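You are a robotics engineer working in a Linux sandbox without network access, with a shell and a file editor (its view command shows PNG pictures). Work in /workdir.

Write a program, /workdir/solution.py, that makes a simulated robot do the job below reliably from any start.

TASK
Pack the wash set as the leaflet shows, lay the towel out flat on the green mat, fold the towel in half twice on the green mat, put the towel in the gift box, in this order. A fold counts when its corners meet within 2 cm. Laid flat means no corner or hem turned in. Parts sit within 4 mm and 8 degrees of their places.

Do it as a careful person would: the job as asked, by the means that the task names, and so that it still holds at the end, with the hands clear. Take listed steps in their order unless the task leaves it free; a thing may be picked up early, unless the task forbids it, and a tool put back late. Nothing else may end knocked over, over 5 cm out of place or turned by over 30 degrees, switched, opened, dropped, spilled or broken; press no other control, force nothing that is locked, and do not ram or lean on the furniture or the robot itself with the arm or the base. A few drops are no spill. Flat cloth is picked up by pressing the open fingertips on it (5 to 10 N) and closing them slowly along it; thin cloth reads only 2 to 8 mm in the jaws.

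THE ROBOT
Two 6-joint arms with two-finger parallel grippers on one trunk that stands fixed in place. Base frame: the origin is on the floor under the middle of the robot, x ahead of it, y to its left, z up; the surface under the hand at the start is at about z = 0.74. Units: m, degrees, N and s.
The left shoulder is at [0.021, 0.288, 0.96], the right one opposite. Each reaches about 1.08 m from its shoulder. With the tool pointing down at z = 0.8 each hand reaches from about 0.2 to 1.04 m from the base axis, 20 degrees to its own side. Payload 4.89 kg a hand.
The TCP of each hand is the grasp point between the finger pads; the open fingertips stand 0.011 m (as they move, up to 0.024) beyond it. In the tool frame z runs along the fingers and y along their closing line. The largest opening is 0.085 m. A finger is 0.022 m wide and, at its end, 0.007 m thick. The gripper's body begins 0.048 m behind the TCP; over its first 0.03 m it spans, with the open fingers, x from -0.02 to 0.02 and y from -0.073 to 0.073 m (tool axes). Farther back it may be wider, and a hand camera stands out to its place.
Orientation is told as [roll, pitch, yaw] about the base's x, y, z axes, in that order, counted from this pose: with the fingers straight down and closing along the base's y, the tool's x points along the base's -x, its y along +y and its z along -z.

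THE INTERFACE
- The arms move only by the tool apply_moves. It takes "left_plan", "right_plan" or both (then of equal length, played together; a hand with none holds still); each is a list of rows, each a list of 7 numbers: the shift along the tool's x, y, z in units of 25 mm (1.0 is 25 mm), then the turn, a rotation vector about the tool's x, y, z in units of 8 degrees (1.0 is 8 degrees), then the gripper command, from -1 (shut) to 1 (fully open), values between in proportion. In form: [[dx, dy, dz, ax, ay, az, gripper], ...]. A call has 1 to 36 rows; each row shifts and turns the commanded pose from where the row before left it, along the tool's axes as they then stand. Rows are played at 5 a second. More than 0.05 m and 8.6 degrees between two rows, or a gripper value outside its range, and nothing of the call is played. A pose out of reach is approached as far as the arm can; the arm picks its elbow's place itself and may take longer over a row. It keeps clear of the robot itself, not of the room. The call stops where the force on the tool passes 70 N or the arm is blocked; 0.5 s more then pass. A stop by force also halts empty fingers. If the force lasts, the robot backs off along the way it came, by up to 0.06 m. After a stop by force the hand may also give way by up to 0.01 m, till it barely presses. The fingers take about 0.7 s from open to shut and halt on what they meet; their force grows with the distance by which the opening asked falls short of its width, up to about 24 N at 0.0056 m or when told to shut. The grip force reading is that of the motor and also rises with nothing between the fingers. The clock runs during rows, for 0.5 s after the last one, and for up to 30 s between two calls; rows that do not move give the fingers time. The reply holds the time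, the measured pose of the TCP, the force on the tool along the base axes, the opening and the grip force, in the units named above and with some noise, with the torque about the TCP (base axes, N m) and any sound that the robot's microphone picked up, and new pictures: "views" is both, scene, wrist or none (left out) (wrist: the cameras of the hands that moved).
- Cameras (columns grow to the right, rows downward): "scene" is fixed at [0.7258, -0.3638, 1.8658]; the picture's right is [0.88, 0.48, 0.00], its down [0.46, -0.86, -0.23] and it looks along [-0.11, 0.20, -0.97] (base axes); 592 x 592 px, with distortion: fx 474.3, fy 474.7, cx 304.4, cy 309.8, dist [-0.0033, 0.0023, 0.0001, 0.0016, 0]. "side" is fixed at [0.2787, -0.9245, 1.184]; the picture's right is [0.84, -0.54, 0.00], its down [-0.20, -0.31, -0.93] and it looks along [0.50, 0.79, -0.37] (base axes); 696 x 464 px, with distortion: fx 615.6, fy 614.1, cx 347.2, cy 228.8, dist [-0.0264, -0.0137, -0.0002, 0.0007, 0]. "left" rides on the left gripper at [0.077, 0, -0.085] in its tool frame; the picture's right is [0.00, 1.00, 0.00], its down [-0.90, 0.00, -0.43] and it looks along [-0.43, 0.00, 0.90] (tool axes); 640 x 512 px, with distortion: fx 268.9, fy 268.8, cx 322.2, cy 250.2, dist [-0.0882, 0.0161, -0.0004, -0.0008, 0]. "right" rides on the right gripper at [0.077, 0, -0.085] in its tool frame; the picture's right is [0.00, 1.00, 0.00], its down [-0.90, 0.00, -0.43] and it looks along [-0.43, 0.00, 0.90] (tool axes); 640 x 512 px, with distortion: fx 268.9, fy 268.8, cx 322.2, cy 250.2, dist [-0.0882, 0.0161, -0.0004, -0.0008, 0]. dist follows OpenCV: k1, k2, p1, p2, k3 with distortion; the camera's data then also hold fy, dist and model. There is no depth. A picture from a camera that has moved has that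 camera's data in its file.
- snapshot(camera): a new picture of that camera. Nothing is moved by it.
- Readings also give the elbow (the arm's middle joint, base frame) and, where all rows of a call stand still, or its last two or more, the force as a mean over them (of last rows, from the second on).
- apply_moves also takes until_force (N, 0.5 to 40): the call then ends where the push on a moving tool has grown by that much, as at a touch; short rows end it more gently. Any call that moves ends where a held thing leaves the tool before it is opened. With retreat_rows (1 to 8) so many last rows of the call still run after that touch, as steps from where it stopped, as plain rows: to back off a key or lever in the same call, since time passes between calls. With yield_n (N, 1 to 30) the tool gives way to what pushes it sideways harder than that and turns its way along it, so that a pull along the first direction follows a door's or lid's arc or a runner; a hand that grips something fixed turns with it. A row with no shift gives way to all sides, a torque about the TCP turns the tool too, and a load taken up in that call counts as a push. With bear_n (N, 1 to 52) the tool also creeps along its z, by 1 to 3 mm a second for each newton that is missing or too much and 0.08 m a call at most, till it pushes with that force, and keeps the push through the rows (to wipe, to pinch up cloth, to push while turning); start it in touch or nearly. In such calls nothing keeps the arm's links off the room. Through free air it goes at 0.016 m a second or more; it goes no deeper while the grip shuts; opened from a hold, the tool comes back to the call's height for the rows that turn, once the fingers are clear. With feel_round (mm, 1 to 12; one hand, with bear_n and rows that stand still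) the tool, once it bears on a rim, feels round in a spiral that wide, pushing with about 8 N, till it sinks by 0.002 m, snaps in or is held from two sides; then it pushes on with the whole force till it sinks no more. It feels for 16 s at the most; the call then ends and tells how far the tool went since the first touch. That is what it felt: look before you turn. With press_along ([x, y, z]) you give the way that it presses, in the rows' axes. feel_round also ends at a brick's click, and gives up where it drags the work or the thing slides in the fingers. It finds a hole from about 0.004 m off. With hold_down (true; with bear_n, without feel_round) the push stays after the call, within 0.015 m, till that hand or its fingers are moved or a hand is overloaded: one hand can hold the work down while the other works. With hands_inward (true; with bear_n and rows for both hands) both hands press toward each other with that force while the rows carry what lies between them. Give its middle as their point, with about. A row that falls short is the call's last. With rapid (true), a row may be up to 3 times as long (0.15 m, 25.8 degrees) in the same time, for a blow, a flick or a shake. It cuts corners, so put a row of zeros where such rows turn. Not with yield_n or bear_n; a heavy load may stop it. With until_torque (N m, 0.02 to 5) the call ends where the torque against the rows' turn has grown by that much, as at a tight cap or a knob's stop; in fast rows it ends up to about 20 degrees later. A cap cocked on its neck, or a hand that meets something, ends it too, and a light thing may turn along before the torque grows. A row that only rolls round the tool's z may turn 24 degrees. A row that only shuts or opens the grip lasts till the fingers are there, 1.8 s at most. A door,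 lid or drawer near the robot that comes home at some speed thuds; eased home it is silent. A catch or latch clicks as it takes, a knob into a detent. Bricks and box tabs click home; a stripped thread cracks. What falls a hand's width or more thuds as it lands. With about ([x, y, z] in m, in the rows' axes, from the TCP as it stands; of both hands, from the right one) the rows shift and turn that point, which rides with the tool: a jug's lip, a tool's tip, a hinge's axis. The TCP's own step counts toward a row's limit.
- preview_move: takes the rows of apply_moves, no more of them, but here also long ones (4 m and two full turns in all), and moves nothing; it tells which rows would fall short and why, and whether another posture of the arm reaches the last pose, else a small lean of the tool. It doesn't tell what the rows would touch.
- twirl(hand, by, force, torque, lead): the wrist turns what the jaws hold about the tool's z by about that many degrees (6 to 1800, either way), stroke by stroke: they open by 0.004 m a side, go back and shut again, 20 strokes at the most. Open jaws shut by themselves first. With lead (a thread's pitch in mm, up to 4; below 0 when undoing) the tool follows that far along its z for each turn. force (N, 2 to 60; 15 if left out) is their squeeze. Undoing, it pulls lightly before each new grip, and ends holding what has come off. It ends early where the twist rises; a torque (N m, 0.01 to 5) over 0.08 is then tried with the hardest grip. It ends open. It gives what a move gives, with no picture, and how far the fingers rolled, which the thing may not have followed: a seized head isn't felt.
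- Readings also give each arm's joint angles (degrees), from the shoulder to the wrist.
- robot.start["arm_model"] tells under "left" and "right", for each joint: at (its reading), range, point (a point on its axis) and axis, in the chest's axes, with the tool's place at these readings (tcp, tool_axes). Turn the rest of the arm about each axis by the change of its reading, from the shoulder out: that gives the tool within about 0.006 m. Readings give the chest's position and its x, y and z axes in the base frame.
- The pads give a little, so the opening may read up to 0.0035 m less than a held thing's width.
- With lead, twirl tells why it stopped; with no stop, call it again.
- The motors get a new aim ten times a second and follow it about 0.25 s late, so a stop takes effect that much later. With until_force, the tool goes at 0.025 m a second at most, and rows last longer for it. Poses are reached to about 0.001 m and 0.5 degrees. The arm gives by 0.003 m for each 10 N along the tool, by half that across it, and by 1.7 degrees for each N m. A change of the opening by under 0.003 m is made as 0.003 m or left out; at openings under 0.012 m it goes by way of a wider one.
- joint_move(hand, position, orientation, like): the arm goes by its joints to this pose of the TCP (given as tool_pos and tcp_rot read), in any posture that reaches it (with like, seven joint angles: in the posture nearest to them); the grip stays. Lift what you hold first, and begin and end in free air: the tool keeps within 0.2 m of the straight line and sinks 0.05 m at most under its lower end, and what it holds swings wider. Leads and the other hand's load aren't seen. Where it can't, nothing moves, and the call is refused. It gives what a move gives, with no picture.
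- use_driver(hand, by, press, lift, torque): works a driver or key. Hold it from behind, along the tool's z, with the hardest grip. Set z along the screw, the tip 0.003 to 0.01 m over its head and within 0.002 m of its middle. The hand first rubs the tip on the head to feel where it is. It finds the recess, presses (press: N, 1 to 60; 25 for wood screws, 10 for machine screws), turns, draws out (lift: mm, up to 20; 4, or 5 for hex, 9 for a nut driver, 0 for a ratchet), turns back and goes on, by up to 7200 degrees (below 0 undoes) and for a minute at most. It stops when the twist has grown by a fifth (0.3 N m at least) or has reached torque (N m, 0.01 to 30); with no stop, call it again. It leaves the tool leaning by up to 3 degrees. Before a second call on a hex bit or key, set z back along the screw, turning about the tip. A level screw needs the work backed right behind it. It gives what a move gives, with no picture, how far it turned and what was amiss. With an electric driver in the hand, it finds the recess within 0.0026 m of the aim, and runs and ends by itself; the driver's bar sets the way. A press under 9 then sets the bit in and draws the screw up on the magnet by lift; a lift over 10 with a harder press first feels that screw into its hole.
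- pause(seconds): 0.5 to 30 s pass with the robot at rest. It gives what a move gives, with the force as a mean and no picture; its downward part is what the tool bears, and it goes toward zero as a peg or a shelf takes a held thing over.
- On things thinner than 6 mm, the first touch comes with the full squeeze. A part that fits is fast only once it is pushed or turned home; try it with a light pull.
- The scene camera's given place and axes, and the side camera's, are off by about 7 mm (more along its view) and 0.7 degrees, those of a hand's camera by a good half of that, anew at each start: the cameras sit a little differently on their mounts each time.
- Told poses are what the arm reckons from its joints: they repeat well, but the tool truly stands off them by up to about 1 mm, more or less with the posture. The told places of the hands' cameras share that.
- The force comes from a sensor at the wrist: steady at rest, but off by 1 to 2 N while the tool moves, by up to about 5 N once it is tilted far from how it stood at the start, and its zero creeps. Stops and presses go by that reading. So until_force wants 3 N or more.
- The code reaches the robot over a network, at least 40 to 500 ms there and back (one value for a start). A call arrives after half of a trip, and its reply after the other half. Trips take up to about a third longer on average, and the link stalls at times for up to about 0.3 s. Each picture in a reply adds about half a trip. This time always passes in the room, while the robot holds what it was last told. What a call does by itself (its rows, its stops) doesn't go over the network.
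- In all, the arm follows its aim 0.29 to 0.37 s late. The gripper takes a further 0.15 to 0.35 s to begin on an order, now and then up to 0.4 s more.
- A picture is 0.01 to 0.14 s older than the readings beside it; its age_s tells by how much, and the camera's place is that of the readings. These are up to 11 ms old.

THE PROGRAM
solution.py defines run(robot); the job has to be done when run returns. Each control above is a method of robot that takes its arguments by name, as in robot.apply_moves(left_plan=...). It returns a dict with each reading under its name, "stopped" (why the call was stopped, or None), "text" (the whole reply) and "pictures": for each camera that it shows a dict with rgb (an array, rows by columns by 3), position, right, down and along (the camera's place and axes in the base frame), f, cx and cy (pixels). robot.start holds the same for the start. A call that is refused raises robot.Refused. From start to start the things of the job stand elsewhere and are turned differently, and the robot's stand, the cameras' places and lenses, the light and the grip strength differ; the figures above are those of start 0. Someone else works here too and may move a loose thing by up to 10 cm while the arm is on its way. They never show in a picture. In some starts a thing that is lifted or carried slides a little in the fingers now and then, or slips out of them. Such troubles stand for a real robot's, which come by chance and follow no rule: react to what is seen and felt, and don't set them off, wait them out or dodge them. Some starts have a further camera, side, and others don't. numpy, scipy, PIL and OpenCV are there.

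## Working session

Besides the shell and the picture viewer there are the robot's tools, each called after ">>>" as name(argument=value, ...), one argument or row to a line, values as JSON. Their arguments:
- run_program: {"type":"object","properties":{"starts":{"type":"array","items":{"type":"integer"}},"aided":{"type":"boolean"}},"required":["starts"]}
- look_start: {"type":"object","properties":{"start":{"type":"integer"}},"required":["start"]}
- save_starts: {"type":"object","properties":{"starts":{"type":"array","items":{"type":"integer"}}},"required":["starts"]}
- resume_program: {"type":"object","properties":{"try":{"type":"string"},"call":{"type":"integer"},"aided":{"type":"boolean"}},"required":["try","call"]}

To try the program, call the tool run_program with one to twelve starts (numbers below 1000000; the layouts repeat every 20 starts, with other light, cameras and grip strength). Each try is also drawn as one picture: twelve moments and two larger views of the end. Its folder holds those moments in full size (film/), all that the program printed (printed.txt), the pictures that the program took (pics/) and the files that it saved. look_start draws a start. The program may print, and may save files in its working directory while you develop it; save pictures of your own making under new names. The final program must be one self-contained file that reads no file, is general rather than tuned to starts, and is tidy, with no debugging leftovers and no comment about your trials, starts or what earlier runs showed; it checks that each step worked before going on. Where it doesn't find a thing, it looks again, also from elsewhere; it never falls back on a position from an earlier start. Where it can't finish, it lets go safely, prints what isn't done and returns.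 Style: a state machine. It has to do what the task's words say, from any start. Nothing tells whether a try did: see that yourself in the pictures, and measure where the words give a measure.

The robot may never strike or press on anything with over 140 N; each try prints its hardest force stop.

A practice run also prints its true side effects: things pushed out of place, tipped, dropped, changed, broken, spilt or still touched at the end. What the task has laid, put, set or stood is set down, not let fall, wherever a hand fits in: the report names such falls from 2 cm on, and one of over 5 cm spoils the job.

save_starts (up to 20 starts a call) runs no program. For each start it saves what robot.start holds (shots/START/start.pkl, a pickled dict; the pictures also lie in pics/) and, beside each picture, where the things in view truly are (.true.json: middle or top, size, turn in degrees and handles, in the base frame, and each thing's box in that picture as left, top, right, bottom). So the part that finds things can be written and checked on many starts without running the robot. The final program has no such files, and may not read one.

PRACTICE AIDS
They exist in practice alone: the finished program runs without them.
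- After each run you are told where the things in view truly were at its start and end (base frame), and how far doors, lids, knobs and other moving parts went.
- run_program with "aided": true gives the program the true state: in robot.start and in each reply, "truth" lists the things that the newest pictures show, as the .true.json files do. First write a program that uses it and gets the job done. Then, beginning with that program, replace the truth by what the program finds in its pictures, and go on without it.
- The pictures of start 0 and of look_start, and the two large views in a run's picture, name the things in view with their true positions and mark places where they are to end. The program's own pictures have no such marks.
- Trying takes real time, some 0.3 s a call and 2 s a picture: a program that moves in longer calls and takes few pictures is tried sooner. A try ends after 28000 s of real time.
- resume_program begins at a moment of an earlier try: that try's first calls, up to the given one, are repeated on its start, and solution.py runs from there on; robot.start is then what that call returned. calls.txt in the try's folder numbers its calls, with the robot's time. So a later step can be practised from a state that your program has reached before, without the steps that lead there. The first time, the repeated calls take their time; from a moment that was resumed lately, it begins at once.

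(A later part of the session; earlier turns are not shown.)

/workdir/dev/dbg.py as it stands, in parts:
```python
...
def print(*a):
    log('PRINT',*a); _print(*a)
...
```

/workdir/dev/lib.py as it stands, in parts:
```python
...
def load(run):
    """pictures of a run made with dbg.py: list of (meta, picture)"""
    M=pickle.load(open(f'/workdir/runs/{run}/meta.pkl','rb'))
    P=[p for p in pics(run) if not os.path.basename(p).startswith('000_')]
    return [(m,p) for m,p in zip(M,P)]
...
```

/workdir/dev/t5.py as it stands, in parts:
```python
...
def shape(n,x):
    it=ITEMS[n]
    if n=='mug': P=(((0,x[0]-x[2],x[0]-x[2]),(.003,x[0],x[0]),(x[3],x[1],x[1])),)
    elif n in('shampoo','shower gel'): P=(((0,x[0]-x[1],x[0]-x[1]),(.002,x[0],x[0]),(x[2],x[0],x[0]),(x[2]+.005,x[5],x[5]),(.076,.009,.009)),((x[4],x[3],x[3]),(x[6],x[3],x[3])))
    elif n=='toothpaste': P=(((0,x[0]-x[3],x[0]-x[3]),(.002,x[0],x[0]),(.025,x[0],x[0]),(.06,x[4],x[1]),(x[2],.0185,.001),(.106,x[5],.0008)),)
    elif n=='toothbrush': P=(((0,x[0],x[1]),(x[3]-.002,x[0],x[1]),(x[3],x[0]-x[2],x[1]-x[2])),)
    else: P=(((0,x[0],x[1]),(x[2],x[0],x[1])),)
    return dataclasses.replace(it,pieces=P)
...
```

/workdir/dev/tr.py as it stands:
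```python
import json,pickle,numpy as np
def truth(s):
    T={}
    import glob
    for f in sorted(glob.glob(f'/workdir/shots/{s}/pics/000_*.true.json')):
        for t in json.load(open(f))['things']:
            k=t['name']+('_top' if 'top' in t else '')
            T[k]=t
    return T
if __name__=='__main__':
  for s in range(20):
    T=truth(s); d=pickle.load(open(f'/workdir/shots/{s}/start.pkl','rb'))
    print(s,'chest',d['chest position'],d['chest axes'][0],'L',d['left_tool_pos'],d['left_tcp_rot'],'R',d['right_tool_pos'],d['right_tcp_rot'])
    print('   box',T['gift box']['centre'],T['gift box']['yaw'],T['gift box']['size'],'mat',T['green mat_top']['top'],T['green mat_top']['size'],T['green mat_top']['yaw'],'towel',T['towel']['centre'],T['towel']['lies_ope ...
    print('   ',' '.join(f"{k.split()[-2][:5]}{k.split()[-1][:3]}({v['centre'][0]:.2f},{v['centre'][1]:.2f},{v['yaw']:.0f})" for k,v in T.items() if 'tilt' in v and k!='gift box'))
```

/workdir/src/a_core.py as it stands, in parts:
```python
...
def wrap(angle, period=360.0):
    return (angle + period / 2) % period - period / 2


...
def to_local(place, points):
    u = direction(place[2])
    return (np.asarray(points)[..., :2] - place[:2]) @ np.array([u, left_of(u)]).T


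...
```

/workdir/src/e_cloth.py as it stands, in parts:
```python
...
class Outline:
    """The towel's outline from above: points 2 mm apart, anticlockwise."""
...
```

```bash
cd /workdir/dev; cat t54.py | head -60; python3 t57.py | tail -78
```

```text
from cy import *
import re
np.set_printoptions(suppress=True,linewidth=170)
D=pickle.load(open('/tmp/ds.pkl','rb'))
def parse(l):
    o={}
    for h,p,r,gap,gf in re.findall(r'([lr]) p=(\[.*?\]) r=(\[.*?\]) F=\[.*?\] gap=(\S+) gf=(\S+)',l):
        R=orientation(eval(r)); o['left' if h=='l' else 'right']=dict(tip=np.array(eval(p))+R[:,2]*tip_reach(float(gap)),R=R,gap=float(gap),gf=float(gf))
    return o
def segs(r,name):
    out=[];cur=None
    for l in open(f'/workdir/runs/{r}/log.txt'):
        if l.startswith('STATE'):
            cur=[] if l.split()[1]==name else None
            if cur is not None: out.append(cur)
        elif cur is not None and l.startswith('  ['): cur.append((l.split(']')[0][3:],parse(l)))
    return out
def attach(D,name):
    from collections import defaultdict
    by=defaultdict(list)
    for c in D:
        if name in c['C']: by[c['run']].append(c)
    for r,cs in by.items():
        S=[s for s in segs(r,name) if any(k.startswith('stroke') or k=='_so2' for k,_ in s)]
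        if len(S)==len(cs):
            for c,s in zip(cs,S): c['seg_'+name]=s
if __name__=='__main__':
  attach(D,'fold_first'); X=[]
  for c in D:
    s=c.get('seg_fold_first')
    if not s: continue
    ks=[k for k,_ in s]; i=max(j for j,k in enumerate(ks) if k.startswith('stroke') or k=='_so2'); gi=[j for j,k in enumerate(ks) if k=='gather']
    if not gi: print(ks); continue
    F=c['C']['flat']; C=c['C']['fold_first']; out=-left_of(unit((F[3]-F[0])[:2])); pl=lambda p:np.array([*p[:2],heading(out)])
    for h,top,bot in(('right',1,0),('left',2,3)):
        g=s[gi[-1]][1][h]; e=s[i-1][1][h]; pre=s[gi[0]-1][1][h]
        ins=-to_local(pl(g['tip']),F[top])*[1,-SIDE[h]]; mv=to_local(pl(F[bot]),C[bot]); lead=to_local(pl(e['tip']),C[top])*[1,SIDE[h]]; d=to_local(pl(C[bot]),C[top])
        X.append([int(c['run'][:3]),c['s'],h=='left',*ins*1e3,g['gap']*1e3,e['gap']*1e3,len(gi),np.degrees(np.arccos(-e['R'][2,2])),F[top,2]*1e3-742,*mv*1e3,*lead*1e3,*d*1e3])
  X=np.array(X); np.save('/tmp/X1.npy',X)
  print('run s left ins_x ins_y gap gap_end ngath lean ztop mvx mvy leadx leady dx dy')
  for h in(0,1): Y=X[X[:,2]==h]; print(np.round(Y[np.argsort(Y[:,6])][::2],1))
run s dLx dLy gap gap_end shx shy | ins x,y | lead x,y | mv x,y | off x,y | sideR sideL | errL | errR | z3
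  25   79   -6  -11   8.1   6.7   -5  -27   47   29   45  -45    1  -11    3    2  144  143   -1    2    6    3   24
  25   72   -4   -8   9.6   7.9   -4  -26   47   34   45  -41   -0   -8    3    5  144  147    1    1    5    2   28
  24   63    8   -8   9.7   8.2   -5  -25   44   20   39  -45    6    6  -12   -8  143  146    5   -2    1   -2   26
  18    2    2   -7   9.7   7.9   -5  -25   43   19   40  -41    4    4   -2    4  143  140   -2    1    2    2   28
  18    9    8  -10   7.8   7.0    2  -23   61   21   58  -49    3   14   -6  -15  145  145    2   -4    2   -1   20
  25   80    0   -7  10.4   7.6   -1  -23   50   30   48  -42    0   -6    1    6  145  142   -2   -1    0   -2   28
  25   81   -5  -13   7.6   6.7    0  -23   49   23   50  -35    3    2    0    0  137  143   -0    6   -2   -3   28
  25   81  -16   -8   7.6   6.7   -6  -22   41   32   38  -43   -1   -8    0    6  144  147    7    5    7    4   18
  18   12    1   -4   9.1   8.0   -5  -22   60   23   60  -43    3    1    1    3  148  145    2   -2    6   -1   24
  18    8    1   -2  10.0   8.4   -4  -22   63   21   60  -45    4   10   -2   -7  149  147    1   -2    5    1   25
  18   17   -1   -6  10.8   9.2   -5  -22   62   21   59  -44    3    9   -3   -7  147  143    1    1    3   -3   22
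  25   79   -3   -7   7.8   7.8   -2  -21   49   37   46  -56   -1  -17   -0   -2  145  143    1    0   -0   -6   21
  18    1   -1   -7   8.5   7.2   -5  -21   46   19   44  -41    2    4    0    4  143  141   -2    1   -1    1   27
  24   62   -8   -4   9.2   7.5   -5  -21   49   20   47  -43    2    3   -2   -1  142  143   -1    2    0    2   27
  25   78  -12   -8   7.4   7.0   -1  -21   43   30   42  -40   -0   -3   -4    6  138  145    5    6    0   -3   26
  18    2    9   -8   7.9   7.2   -1  -20   40   18   40  -40    4    6   -4   -0  147  145    5   -2   -0   -2   21
  25   73    5  -11   7.7   6.6    0  -20   44   26   46  -39    4    3   -6   -0  142  144    4   -3   -2   -3   21
  25   79   -1   -7  10.4  10.0    3  -20   50   29   52  -39    1   -5    0    5  134  142    0   -1   -5   -7   28
  18    7   -9   -5   6.8   6.5   -1  -20   43   23   42  -52    4   -2   -6   -6  139  143   -0   -1   -1   -2   24
  25   77  -18   -8   7.9   7.6   -8  -20   43   37   35  -57   -1  -15  -11    0  138  149    5    2   -1    0   15
  18   17   12  -13   7.5   6.8    2  -20   32   15   33  -43    5    5  -11   -6  144  148   11   -4    1   -6   22
  18    5    5  -10   7.9   7.3    1  -19   39   17   41  -41    6    6   -4   -0  142  143    4   -1    1   -2   22
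  25   73   -5   -5   7.7   6.6   -3  -19   47   32   49  -36    2   -4    8    8  147  139    0    1    7    4   27
  18   16    7   -8   8.5   7.3   -4  -19   38   18   39  -42    4    5   -6   -4  142  148    5   -2   -1   -2   23
  25   76    9  -12   7.6   6.5   -3  -19   44   26   44  -44    3   -5    1    2  144  147    5   -6    4    6   25
  25   81   -4   -9   7.6   6.7   -1  -19   49   32   53  -35    1   -2   11    7  146  144   -0    4    6    7   25
  24   69    8   -9   7.5   6.8   -4  -19   44   18   46  -40    7    8   -7   -4  143  146    5   -5   -1   -0   22
  25   72   -2   -9  11.2  10.8    2  -19   50   27   50  -39    0   -4    1    4  140  144    0    2   -2   -3   23
  25   78   -3   -7   7.4   6.6   -2  -19   48   23   49  -38    2    3    2    2  144  146    2    5   -0   -1   20
  18    8   -1   -5   8.0   6.8   -4  -19   43   17   44  -41    1    5    0    1  143  145    1    3   -2    1   21
  24   68   -4   -5   7.9   6.8   -3  -19   49   18   49  -42    3    1   -4   -3  144  144   -1    1   -2    0   20
  25   86   -2   -6   7.7   6.7   -0  -19   47   32   49  -41   -1   -4    3    5  144  147    3    2   -0   -1   20
  17    6    7   -3   8.5   8.1   -3  -19   62   19   60  -41    5   14   -5  -16  147  145    1    1    2    0   23
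  25   86   -4   -6   7.7   6.7    2  -19   46   30   48  -37    0   -4   -1    7  135  143    1    2   -4   -5   30
  25   86   -3   -5   7.0   6.4    1  -19   46   33   50  -42    2   -6    3    4  143  145    2    3    1   -3   20
  17    3    5   -8   7.3   6.5    1  -18   60   19   62  -39    3    6   -6   -2  140  148    5   -1   -4    1   22
  24   66    4   -9   8.3   7.1   -1  -18   46   18   48  -37    5    6   -5   -1  143  147    3   -1   -3    0   20
  25   80   -2   -6   7.9   6.8    0  -18   49   36   50  -43    0  -11   10    8  146  140   -0   -0    8    5   23
  18   16   -0   -6   9.2   7.5   -0  -18   41   22   43  -40    2    3    2    3  145  146    3   -1    1   -1   23
  25   76    2   -9   8.0   6.8   -4  -18   48   27   51  -39    0    0   10    3  143  145    0    5    7    8   16
  25   83    2   -9   8.3   7.2   -3  -18   50   34   53  -39    1   -7    1    7  134  144    1   -1   -1   -2   27
  18    5    8  -11   7.6   6.9    2  -18   57   17   59  -41    2    7   -4   -1  142  145    7   -2   -0   -2   22
  25   75  -16   -8  10.3   7.9   -7  -18   43   30   42  -39    0   -4   -6    8  140  147    6    2   -2   -2   20
  25   77    1   -5  10.8  10.4   -0  -17   49   34   51  -40    0   -7    0    6  135  144   -1    1   -5   -4   23
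  25   80   -4   -5  10.4   7.6   -1  -17   48   31   50  -38    0   -4    0    8  138  141   -0    0   -2    1   20
  25   77  -11   -9  11.5  11.2    0  -17   44   32   47  -33   -2   -9   13   14  153  143    5    4   10    4    9
  18   14    9  -11   9.2   7.9   -2  -16   59   22   62  -35    2    6   -6    5  136  147    5   -6   -5   -4   23
  25   83    7  -10   8.6   7.9   -2  -16   44   29   45  -40    1   -4   -5    3  137  147    4   -4   -2   -1   22
  25   74   -3   -8   8.5   7.5   -3  -16   49   34   53  -35   -1  -11   13   13  150  141   -1    1    8    5   20
  18   14   -1   -2  10.3   8.8   -2  -16   64   23   67  -38   -0   14    8   -3  143  143    0   -2    1    1   18
  24   64   -0   -3   8.4   7.2   -1  -16   49   20   51  -39    3    8    1   -6  143  145    1   -1   -1   -2   22
  25   78   -1   -4   8.2   6.6   -1  -16   46   33   49  -41   -1   -5    2    4  140  143    3    3   -0    0   20
  18    7   -5   -8   8.1   7.1    0  -16   67   20   69  -32    1    2    4   12  140  143   -2    1   -3    0   17
  25   76   -2   -6   7.6   6.8   -4  -16   48   26   49  -44    0   -4    1    1  140  143    0    4   -1    2   21
  25   73   -8   -6  10.5  10.1   -5  -16   44   32   45  -36    1   -3    3    7  144  143    4    3    5    2   23
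  18    1    4   -5   8.1   7.2   -4  -16   66   19   68  -35    1    6    4    7  139  143   -1    1   -3    1   20
  24   71    8   -7  10.4   8.8   -1  -16   42   21   43  -40    3    2   -5    0  141  148    8   -3   -1   -2   23
  25   72  -13   -5   8.4   7.2    3  -15   45   34   48  -36   -1  -12   12   14  150  143    3   -1    9    0   17
  18    0    6   -6  11.5  10.1   -0  -15   38   19   39  -38    5    5   -4    1  145  146    6   -2    1   -3   22
  18   10   -3   -7   8.3   6.7   -3  -15   43   18   43  -43    3    0   -0   -2  140  145    1    2   -0    1   18
  18   10   -9   -4  12.0   9.1    2  -15   61   21   63  -35    3    7   -6    5  141  142    3   -1    1    3   31
  24   60    0  -10   8.2   6.8    0  -15   49   16   53  -33    4   10    4    0  141  144   -0    5    1    4   19
  24   61   -1   -9   8.4   7.2    0  -15   50   19   50  -42    2   -1   -2   -3  142  145   -1    2   -3   -2   21
  24   67   -2   -7   7.6   6.8   -0  -15   50   17   53  -40    3    1    2   -1  144  145   -1    2   -1    0   20
  24   70   17  -11   7.6   6.8    2  -15   37   14   38  -36    5   11  -13   -6  142  150   12   -3   -1   -4   23
  25   74   -9   -6  10.0   8.8    1  -14   44   29   46  -38    0   -3    2    5  143  143    3   -0    3    2   21
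  18    9    3   -8   9.6   8.9   -1  -14   60   20   62  -45    2    8   -1   -7  142  146    3    0   -1   -2   20
  24   65    3   -6  10.9   8.4   -0  -14   44   21   46  -38    3    2   -0    3  145  145    4   -1    3   -1   22
  17    6   -4   -8  10.8  10.0    2  -14   65   18   68  -37    2    7   -0    3  144  146   -2    1   -3    0   22
  25   75  -11   -8   7.6   7.2    3  -11   46   32   50  -33    1   -1   10    6  150  145    2    3    7    4   15
  25   74   -5   -7  11.2  10.0   -0  -11   46   33   50  -36   -0   -8   11   10  149  141    2    2    9    3   13
  25   75    1   -9   7.6   6.7    1  -11   51   34   59  -32    1   -3   15    9  147  140   -1    3    4    4   18
  25   83  -57   -5   7.9   7.6   -2  -10   24   24   17  -43    1  -10  -28   11  138  142   28   -2   -1   -2   18
[ 22.4  52.   -1.7  -7.3   8.8   7.7  -1.5 -18.1  48.2  24.9  49.1 -40.2   1.9   0.2  -0.3   2.  142.7 144.4   2.5   0.4   1.   -0.1  21.9]
[ 3.3 32.2  9.3  2.5  1.3  1.2  2.6  3.4  8.   6.5  8.8  4.6  1.9  7.   6.8  6.   3.8  2.2  4.2  2.8  3.7  3.1  3.9]
```

```bash
cd /workdir/dev; cat > t66.py <<'E'
from cy import *
np.set_printoptions(suppress=True,linewidth=170)
D=pickle.load(open('/tmp/ds.pkl','rb'))
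X=[]
def frame(c,t):
    O=Outline(c['O'][t]); return wrap(cv2.minAreaRect(O.points.astype(np.float32)*1000)[2],90)
for c in D:
    if 'check_packet' not in c['C'] or c['O']['check_packet'] is None or c['run'][:3]=='017': continue
    a=c['C']['fold_second']; b=c['C']['check_packet']; o=c['C']['check_overhang']
    A=to_local(np.array([0,0,frame(c,'fold_second')]),a-a[0])[1:]*1000
    Oo=to_local(np.array([0,0,-90]),o-o[0])[1:]*1000
    B=to_local(np.array([0,0,frame(c,'check_packet')-90]),b-b[0])[1:]*1000
    X.append([*A.ravel(),*(Oo-A).ravel(),*(B-A).ravel()])
X=np.array(X); print(len(X)); print(X.mean(0).round(1)); print(X.std(0).round(1))
Y=np.load('/tmp/X1.npy'); Y=Y[Y[:,0]!=25]
print('run s left ins_x ins_y gap gap_end ngath lean ztop mvx mvy leadx leady dx dy')
for h in(0,1):
    Z=Y[Y[:,2]==h]; print(Z.mean(0).round(1)); print(Z.std(0).round(1)); p=np.polyfit(Z[:,6]-4.8,Z[:,12],1); print(p,np.std(Z[:,12]-np.polyval(p,Z[:,6]-4.8)))
Y=np.load('/tmp/X2.npy'); Y=Y[Y[:,0]!=25]
print('run s dLx dLy gap gap_end shx shy | ins x,y | lead x,y | mv x,y | off x,y | sideR sideL | errL | errR | z3')
print(Y.mean(0).round(1)); print(Y.std(0).round(1)); print(np.round([np.corrcoef(Y[:,11],Y[:,j])[0,1] for j in range(Y.shape[1])],2))
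E
python3 t54.py >/dev/null; python3 t66.py
```

```text
45
[-2.7 -2.5 -3.1 -6.6 -2.2  4.5 -0.5 -0.9 -0.9 -1.9 -0.8 -2.6  1.4 -3.6  2.  -1.7  4.8  0.1]
[6.3 2.9 6.4 5.9 6.8 5.9 0.7 1.  0.9 1.7 0.8 1.9 1.4 1.9 2.2 3.7 2.5 3.3]
run s left ins_x ins_y gap gap_end ngath lean ztop mvx mvy leadx leady dx dy
[19.9 26.8  0.  19.4 13.7  6.6  5.5  1.   6.9  7.5 -2.  -1.9 40.8 11.9 -0.7 -1.8]
[ 2.9 27.2  0.   1.9  1.8  1.7  1.7  0.   8.8  3.   5.3  2.1  8.5  2.8  4.6  2.8]
[ 3.66959784 38.18293647] 5.657283525505698
[19.9 26.8  1.  20.8 15.2  6.6  5.1  1.   0.8  3.7 -9.7  4.  38.7 13.   2.2 -7.1]
[ 2.9 27.2  0.   1.9  1.2  0.9  0.8  0.   1.7  2.1  8.7  2.4 10.2  2.7  5.7  2.6]
[ 4.88854422 37.1499605 ] 9.429509076099025
run s dLx dLy gap gap_end shx shy | ins x,y | lead x,y | mv x,y | off x,y | sideR sideL | errL | errR | z3
[ 19.9  26.8   2.2  -7.1   8.8   7.6  -1.5 -18.1  50.4  19.2  51.  -40.5   3.2   5.7  -2.6  -1.6 142.9 145.    2.5  -0.6  -0.1  -0.7  22.3]
[ 2.9 27.2  5.7  2.7  1.3  1.   2.4  3.1  9.8  2.1 10.1  3.9  1.5  3.9  4.3  5.6  2.6  2.   3.5  2.4  2.4  2.   2.8]
[ 0.13  0.12  0.05 -0.1   0.2   0.12  0.24  0.58  0.18 -0.27  0.31  1.   -0.24  0.11  0.31  0.65 -0.27  0.03 -0.01  0.12 -0.37  0.29 -0.18]
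```

```bash
cd /workdir/dev; python3 - <<'E'
import numpy as np
np.set_printoptions(suppress=True,linewidth=170)
Y=np.load('/tmp/X1.npy'); Y=Y[Y[:,0]!=25]
print('run s gap gap_end lean ztop mvx leadx dx | left')
for a,b in zip(Y[::2],Y[1::2]): print(' '.join('%5.1f'%v for v in a[[0,1,5,6,8,9,10,12,14]]),'|',' '.join('%5.1f'%v for v in b[[5,6,8,9,10,12,14]]))
E
```

```text
run s gap gap_end lean ztop mvx leadx dx | left
 17.0   3.0   5.7   5.7   0.4   8.0  -4.1  44.4  -5.8 |   6.5   4.4   0.4   3.0 -10.8  39.3   5.0
 17.0   6.0   4.0   4.0  32.0  10.0  -7.2  28.3  -3.9 |   6.8   4.0   0.1   3.0  -7.7  31.5  -4.5
 17.0   6.0   4.0   4.0  28.2   3.0  -3.0  41.2   5.1 |   6.4   4.8   0.2   3.0 -14.9  38.9   6.9
 18.0   0.0   7.6   4.7   0.1  10.0  -0.7  38.1   0.1 |   7.6   4.7   0.1   3.0  -5.7  39.3   4.8
 18.0   1.0   6.0   6.0   0.4  10.0  -4.2  45.3  -0.1 |   7.2   6.4   0.3   3.0  -8.8  47.0   3.8
 18.0   1.0   6.4   4.0   0.4   5.0   0.0  37.2  -1.0 |   6.8   5.2   0.0   8.0 -15.0  35.8  -1.0
 18.0  10.0   6.7   3.2   0.0  10.0  -1.9  25.4  -6.9 |   7.2   4.8   0.2   3.0  -5.2  34.4  -3.7
 18.0  10.0   6.7   5.1   0.1   3.0  -0.8  31.9  -8.8 |   6.7   5.1   0.3   3.0  -8.3  34.1  -8.8
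 18.0  12.0   6.4   4.8   0.4   3.0 -14.6  34.1   8.9 |   6.4   4.0   0.1   3.0  -5.2  31.7   0.6
 18.0  14.0   7.7   7.3   0.2   9.0   5.0  49.1  -5.1 |   5.3   5.3   0.2   3.0 -14.0  42.9   8.9
 18.0  14.0   8.8   5.9   0.1   8.0  -4.0  52.0   6.9 |   7.9   6.4   0.1   3.0 -13.1  37.2  -0.9
 18.0  16.0   6.0   6.0   0.1  10.0   7.0  52.6   1.0 |   6.0   4.7   0.3   3.0  -8.0  42.1   6.9
 18.0  16.0   7.5   4.5   0.2   4.0  -2.9  40.5   5.0 |   6.0   4.5   0.2   3.0  -8.0  35.9  -0.9
 18.0  17.0   8.1   7.2  17.8   8.0   3.1  50.3  -0.2 |   5.6   5.2   0.3   3.0 -14.8  42.4  12.7
 18.0  17.0   6.0   4.8  14.1   3.0   3.0  43.3   2.1 |   8.5   6.4   0.3   3.0 -12.2  36.6  -1.7
 18.0   2.0   6.1   5.8   9.9   7.0  -7.8  44.9   5.2 |   6.8   4.3   0.1   3.0 -14.2  36.8   8.6
 18.0   2.0   7.9   6.8  10.2   7.0 -14.5  43.0   7.9 |   6.8   5.0   0.1  11.0 -13.3  36.8   2.1
 18.0   5.0   7.6   7.3   4.1  10.0   1.0  46.9  -3.0 |   5.6   5.0   0.2   3.0 -15.0  36.8   7.0
 18.0   5.0   6.9   6.3   7.9  16.0   1.0  49.7   0.8 |   5.6   5.0   0.3   3.0 -18.7  30.8   4.5
 18.0   7.0   4.7   4.0   8.1   8.0  -5.0  29.0  -4.0 |   6.8   5.3   0.1   3.0 -11.0  32.1  -6.1
 18.0   7.0   5.9   4.0   5.6   3.0  -3.0  30.1  -6.0 |   6.5   5.3   0.1   3.0 -12.9  30.3  -8.1
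 18.0   8.0   7.2   4.4  11.7  10.0  -0.9  39.4  -1.0 |   5.6   4.8   5.9   3.0  -6.1  35.7  -1.9
 18.0   8.0   5.6   4.8  11.5   3.0  -4.8  44.9   6.8 |   6.8   6.8   4.1  11.0  -6.0  47.8   1.0
 18.0   9.0   7.8   7.0   0.4   9.0   5.0  50.6  -2.1 |   8.1   6.3   0.3   3.0 -11.9  41.2   3.9
 18.0   9.0   8.1   7.0   0.3   3.0  -5.9  42.7   0.1 |   4.8   4.1   0.2   8.0 -11.1  37.8   7.2
 24.0  60.0   8.2   6.1   0.2   8.0   0.0  36.4  -8.0 |   8.2   6.1   0.2   3.0 -16.0  34.1   1.0
 24.0  61.0   4.8   4.0   0.1  10.0  -4.0  27.3  -6.0 |   7.6   4.4   0.1   3.0 -11.0  32.0  -0.1
 24.0  62.0   7.5   6.7   7.9   6.0  -6.0  45.0   2.0 |   7.3   6.0   0.2   4.0 -15.0  31.9  -7.0
 24.0  63.0   7.4   6.2   0.4   3.0 -12.6  41.3  -1.1 |   6.2   4.7   0.1   3.0 -11.0  39.5   7.6
 24.0  64.0   6.0   4.3   7.6   8.0  -1.0  37.8  -3.0 |   6.7   6.5   0.1   3.0  -4.9  46.2  -0.1
 24.0  65.0   7.7   5.6   8.0   9.0  10.0  55.5   4.2 |   7.3   4.6   0.2   3.0  -7.1  38.4   3.4
 24.0  66.0   3.2   2.7  32.0  10.0  -2.0  29.4  -2.0 |   6.5   5.3   0.4   3.0 -11.0  36.7   2.9
 24.0  67.0   4.8   4.0   7.8   9.0  -3.9  28.1  -4.0 |   6.0   4.4   0.4   3.0 -12.1  29.7  -1.9
 24.0  68.0   4.3   3.6  12.2   9.0  -3.0  28.7  -6.0 |   6.1   4.3   3.7   3.0 -10.0  31.4  -4.0
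 24.0  69.0   6.1   6.1   0.3   9.0  -0.9  41.2  -2.0 |   6.8   6.1   0.1   3.0  38.1  92.9   6.2
 24.0  70.0   7.2   7.2   0.1   9.0   4.0  46.6  -4.0 |   4.3   4.3   0.3   3.0 -14.0  42.3  17.0
 24.0  71.0  12.8  12.4  14.2   9.0   5.0  55.6   0.9 |   6.5   4.9   7.9   3.0 -12.9  41.7   8.9
```

```bash
cd /workdir/dev; cat cyc.py; cat lib.py; grep -n "def attempt" -A8 ../src/f_pack.py; grep -n "def calibrate" -A28 ../src/f_pack.py
```

```text
_cp=Job.check_packet; _CY=[0]
def check_packet(s):
    r=_cp(s)
    if s.boxed and _CY[0]<CYCLES-1:
        _CY[0]+=1; s.boxed=False; s.tries={}; P.update(variant()); log('PARAM',P); return s.judge_towel
    return r
Job.check_packet=check_packet
import sys,os,glob,pickle,json,time
sys.path.insert(0,'/workdir/dev')
for _f in sorted(glob.glob('/workdir/src/[a-g]_*.py')): exec(compile(open(_f).read(),_f,'exec'))
from cam import start,loadpic,pics,grid,label,save,ortho
from tr import truth
TN={'mug':'tooth mug','shampoo':'shampoo bottle','shower gel':'shower gel bottle','toothpaste':'toothpaste tube','toothbrush':'travel toothbrush','soap':'guest soap','floss':'floss pack'}
def tbox(s):
    m=truth(s%20)['green mat_top']['top']; return np.array([m[0]+.055,m[1]-.385,0.])
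def tplaces(s):
    T=truth(s%20); return {n:np.array([*T[k]['centre'][:2],T[k]['yaw']]) for n,k in TN.items() if k in T}
def load(run):
    """pictures of a run made with dbg.py: list of (meta, picture)"""
    M=pickle.load(open(f'/workdir/runs/{run}/meta.pkl','rb'))
    P=[p for p in pics(run) if not os.path.basename(p).startswith('000_')]
    return [(m,p) for m,p in zip(M,P)]
def ttp(m,n): t=m['truth'][TN[n]]; return np.array([*t['centre'][:2],t['yaw']])
def mview(m,p,mount=None):
    v=View(loadpic(p),m['mount'] if mount is None else mount); r=m['reading']; h=m['camera']
    if h in HANDS:
        v.tool=(np.array(r[h+'_tool_pos']),orientation(r[h+'_tcp_rot'])); v.gap=r[h+'_finger_gap']; v.hide(finger_hulls(v.tool,v.gap),3)
    return v
def overlay(v,item,pose,size=270,zoom=2,col=(255,0,0)):
    P,N=outline_of(item,pose,v); uv=v.project(pose[0]+P@pose[1].T); c=v.project(pose[0]+pose[1][:,2]*item.height*.6)
    o=c-size/2/zoom; M=np.array([[zoom,0,-o[0]*zoom],[0,zoom,-o[1]*zoom]],float)
    im=cv2.warpAffine(v.rgb,M,(size,size),flags=cv2.INTER_CUBIC)
    for q in ((uv-o)*zoom)[::2]:
        x,y=np.round(q).astype(int)
        if 0<=x<size and 0<=y<size: im[y,x]=col
    return im
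def recal(r):
    f=f'/tmp/cal_{r}.pkl'
    if not os.path.exists(f):
        L=load(r); V=[View(loadpic(p)) for m,p in L if m['tag']=='run:cal' and m['camera']=='right']
        pickle.dump(fit_mark(V,insert_mark(POCKETS),tbox(int(r.split('start')[1])),(.009,.006,.004,.002,.002),True),open(f,'wb'))
    return pickle.load(open(f,'rb'))
def runs_of(k): return sorted(os.path.basename(d) for d in glob.glob(f'/workdir/runs/{k}_*'))
def white_of(r):
    L=load(r); box,mount,_=recal(r); v=View(loadpic([p for m,p in L if m['tag']=='run:cal'][3]),mount)
    return chroma(np.median(v.plan(v.rgb,grid_round(box[:2]+[.03,-.11],(.008,.04),.002),INSERT_TOP).reshape(-1,3),0))
26:    def attempt(self, what, limit):
27-        """Counts a try at something and gives up when there have been too many."""
28-        self.tries[what] = self.tries.get(what, 0) + 1
29-        if self.tries[what] > limit:
30-            raise Failed(f'could not {what}')
31-        return self.tries[what] - 1
32-
33-    def seats(self):
34-        return {name: seat(self.box, name) for name in self.packed}
51:    def calibrate(self):
52-        """Looks at the pockets from several sides, to learn both their place and the camera's."""
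53-        arms, mark = self.arms, insert_mark(POCKETS)
54-        arms.move(step(left=PARKED['left'], right=(at_height(to_base(self.box, (-0.1, -0.1)), 0.99), tool(), OPEN)))
55-        views = [arms.look('right')]
56-        rough, score = search_mark(views[0], mark, self.box[:2], (0.28, 0.34), 0.002)
57-        if score < 0.5:
58-            return self.find_box
59-        for yaw in (70, 0, -70):
60-            arms.go('right', (at_height(to_base(rough, (-0.035, -0.104)), CRUISE), tool(yaw), OPEN))
61-            views.append(arms.look('right'))
62-        self.box, mount, share = fit_mark(views, mark, rough, (0.009, 0.006, 0.004, 0.002, 0.002), calibrate=True)
63-        if share < 0.7:
64-            arms.rise('right', 1.0)
65-            return self.find_box
66-        arms.mount['right'] = mount
67-        bare = to_base(self.box, grid_round((0.025, -0.11), (0.006, 0.04), 0.002))
68-        self.white = chroma(np.median(views[2].remounted(mount).plan(views[2].rgb, bare, INSERT_TOP), axis=(0, 1)))
69-        return self.survey
70-
71-    def survey(self):
72-        """Finds the items that are still to be packed."""
73-        arms = self.arms
74-        count = self.attempt('find the wash set', 14)
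75-        arms.rise('right', CRUISE)
76-        views = []
77-        for y in (-0.22, -0.04, 0.14):
78-            spot = to_base(self.box, (-0.21 + 0.05 * (count % 3), y + 0.04 * (count % 2)))
79-            arms.go('right', (at_height(spot, 0.985), tool(), OPEN), speed=0.24)
```

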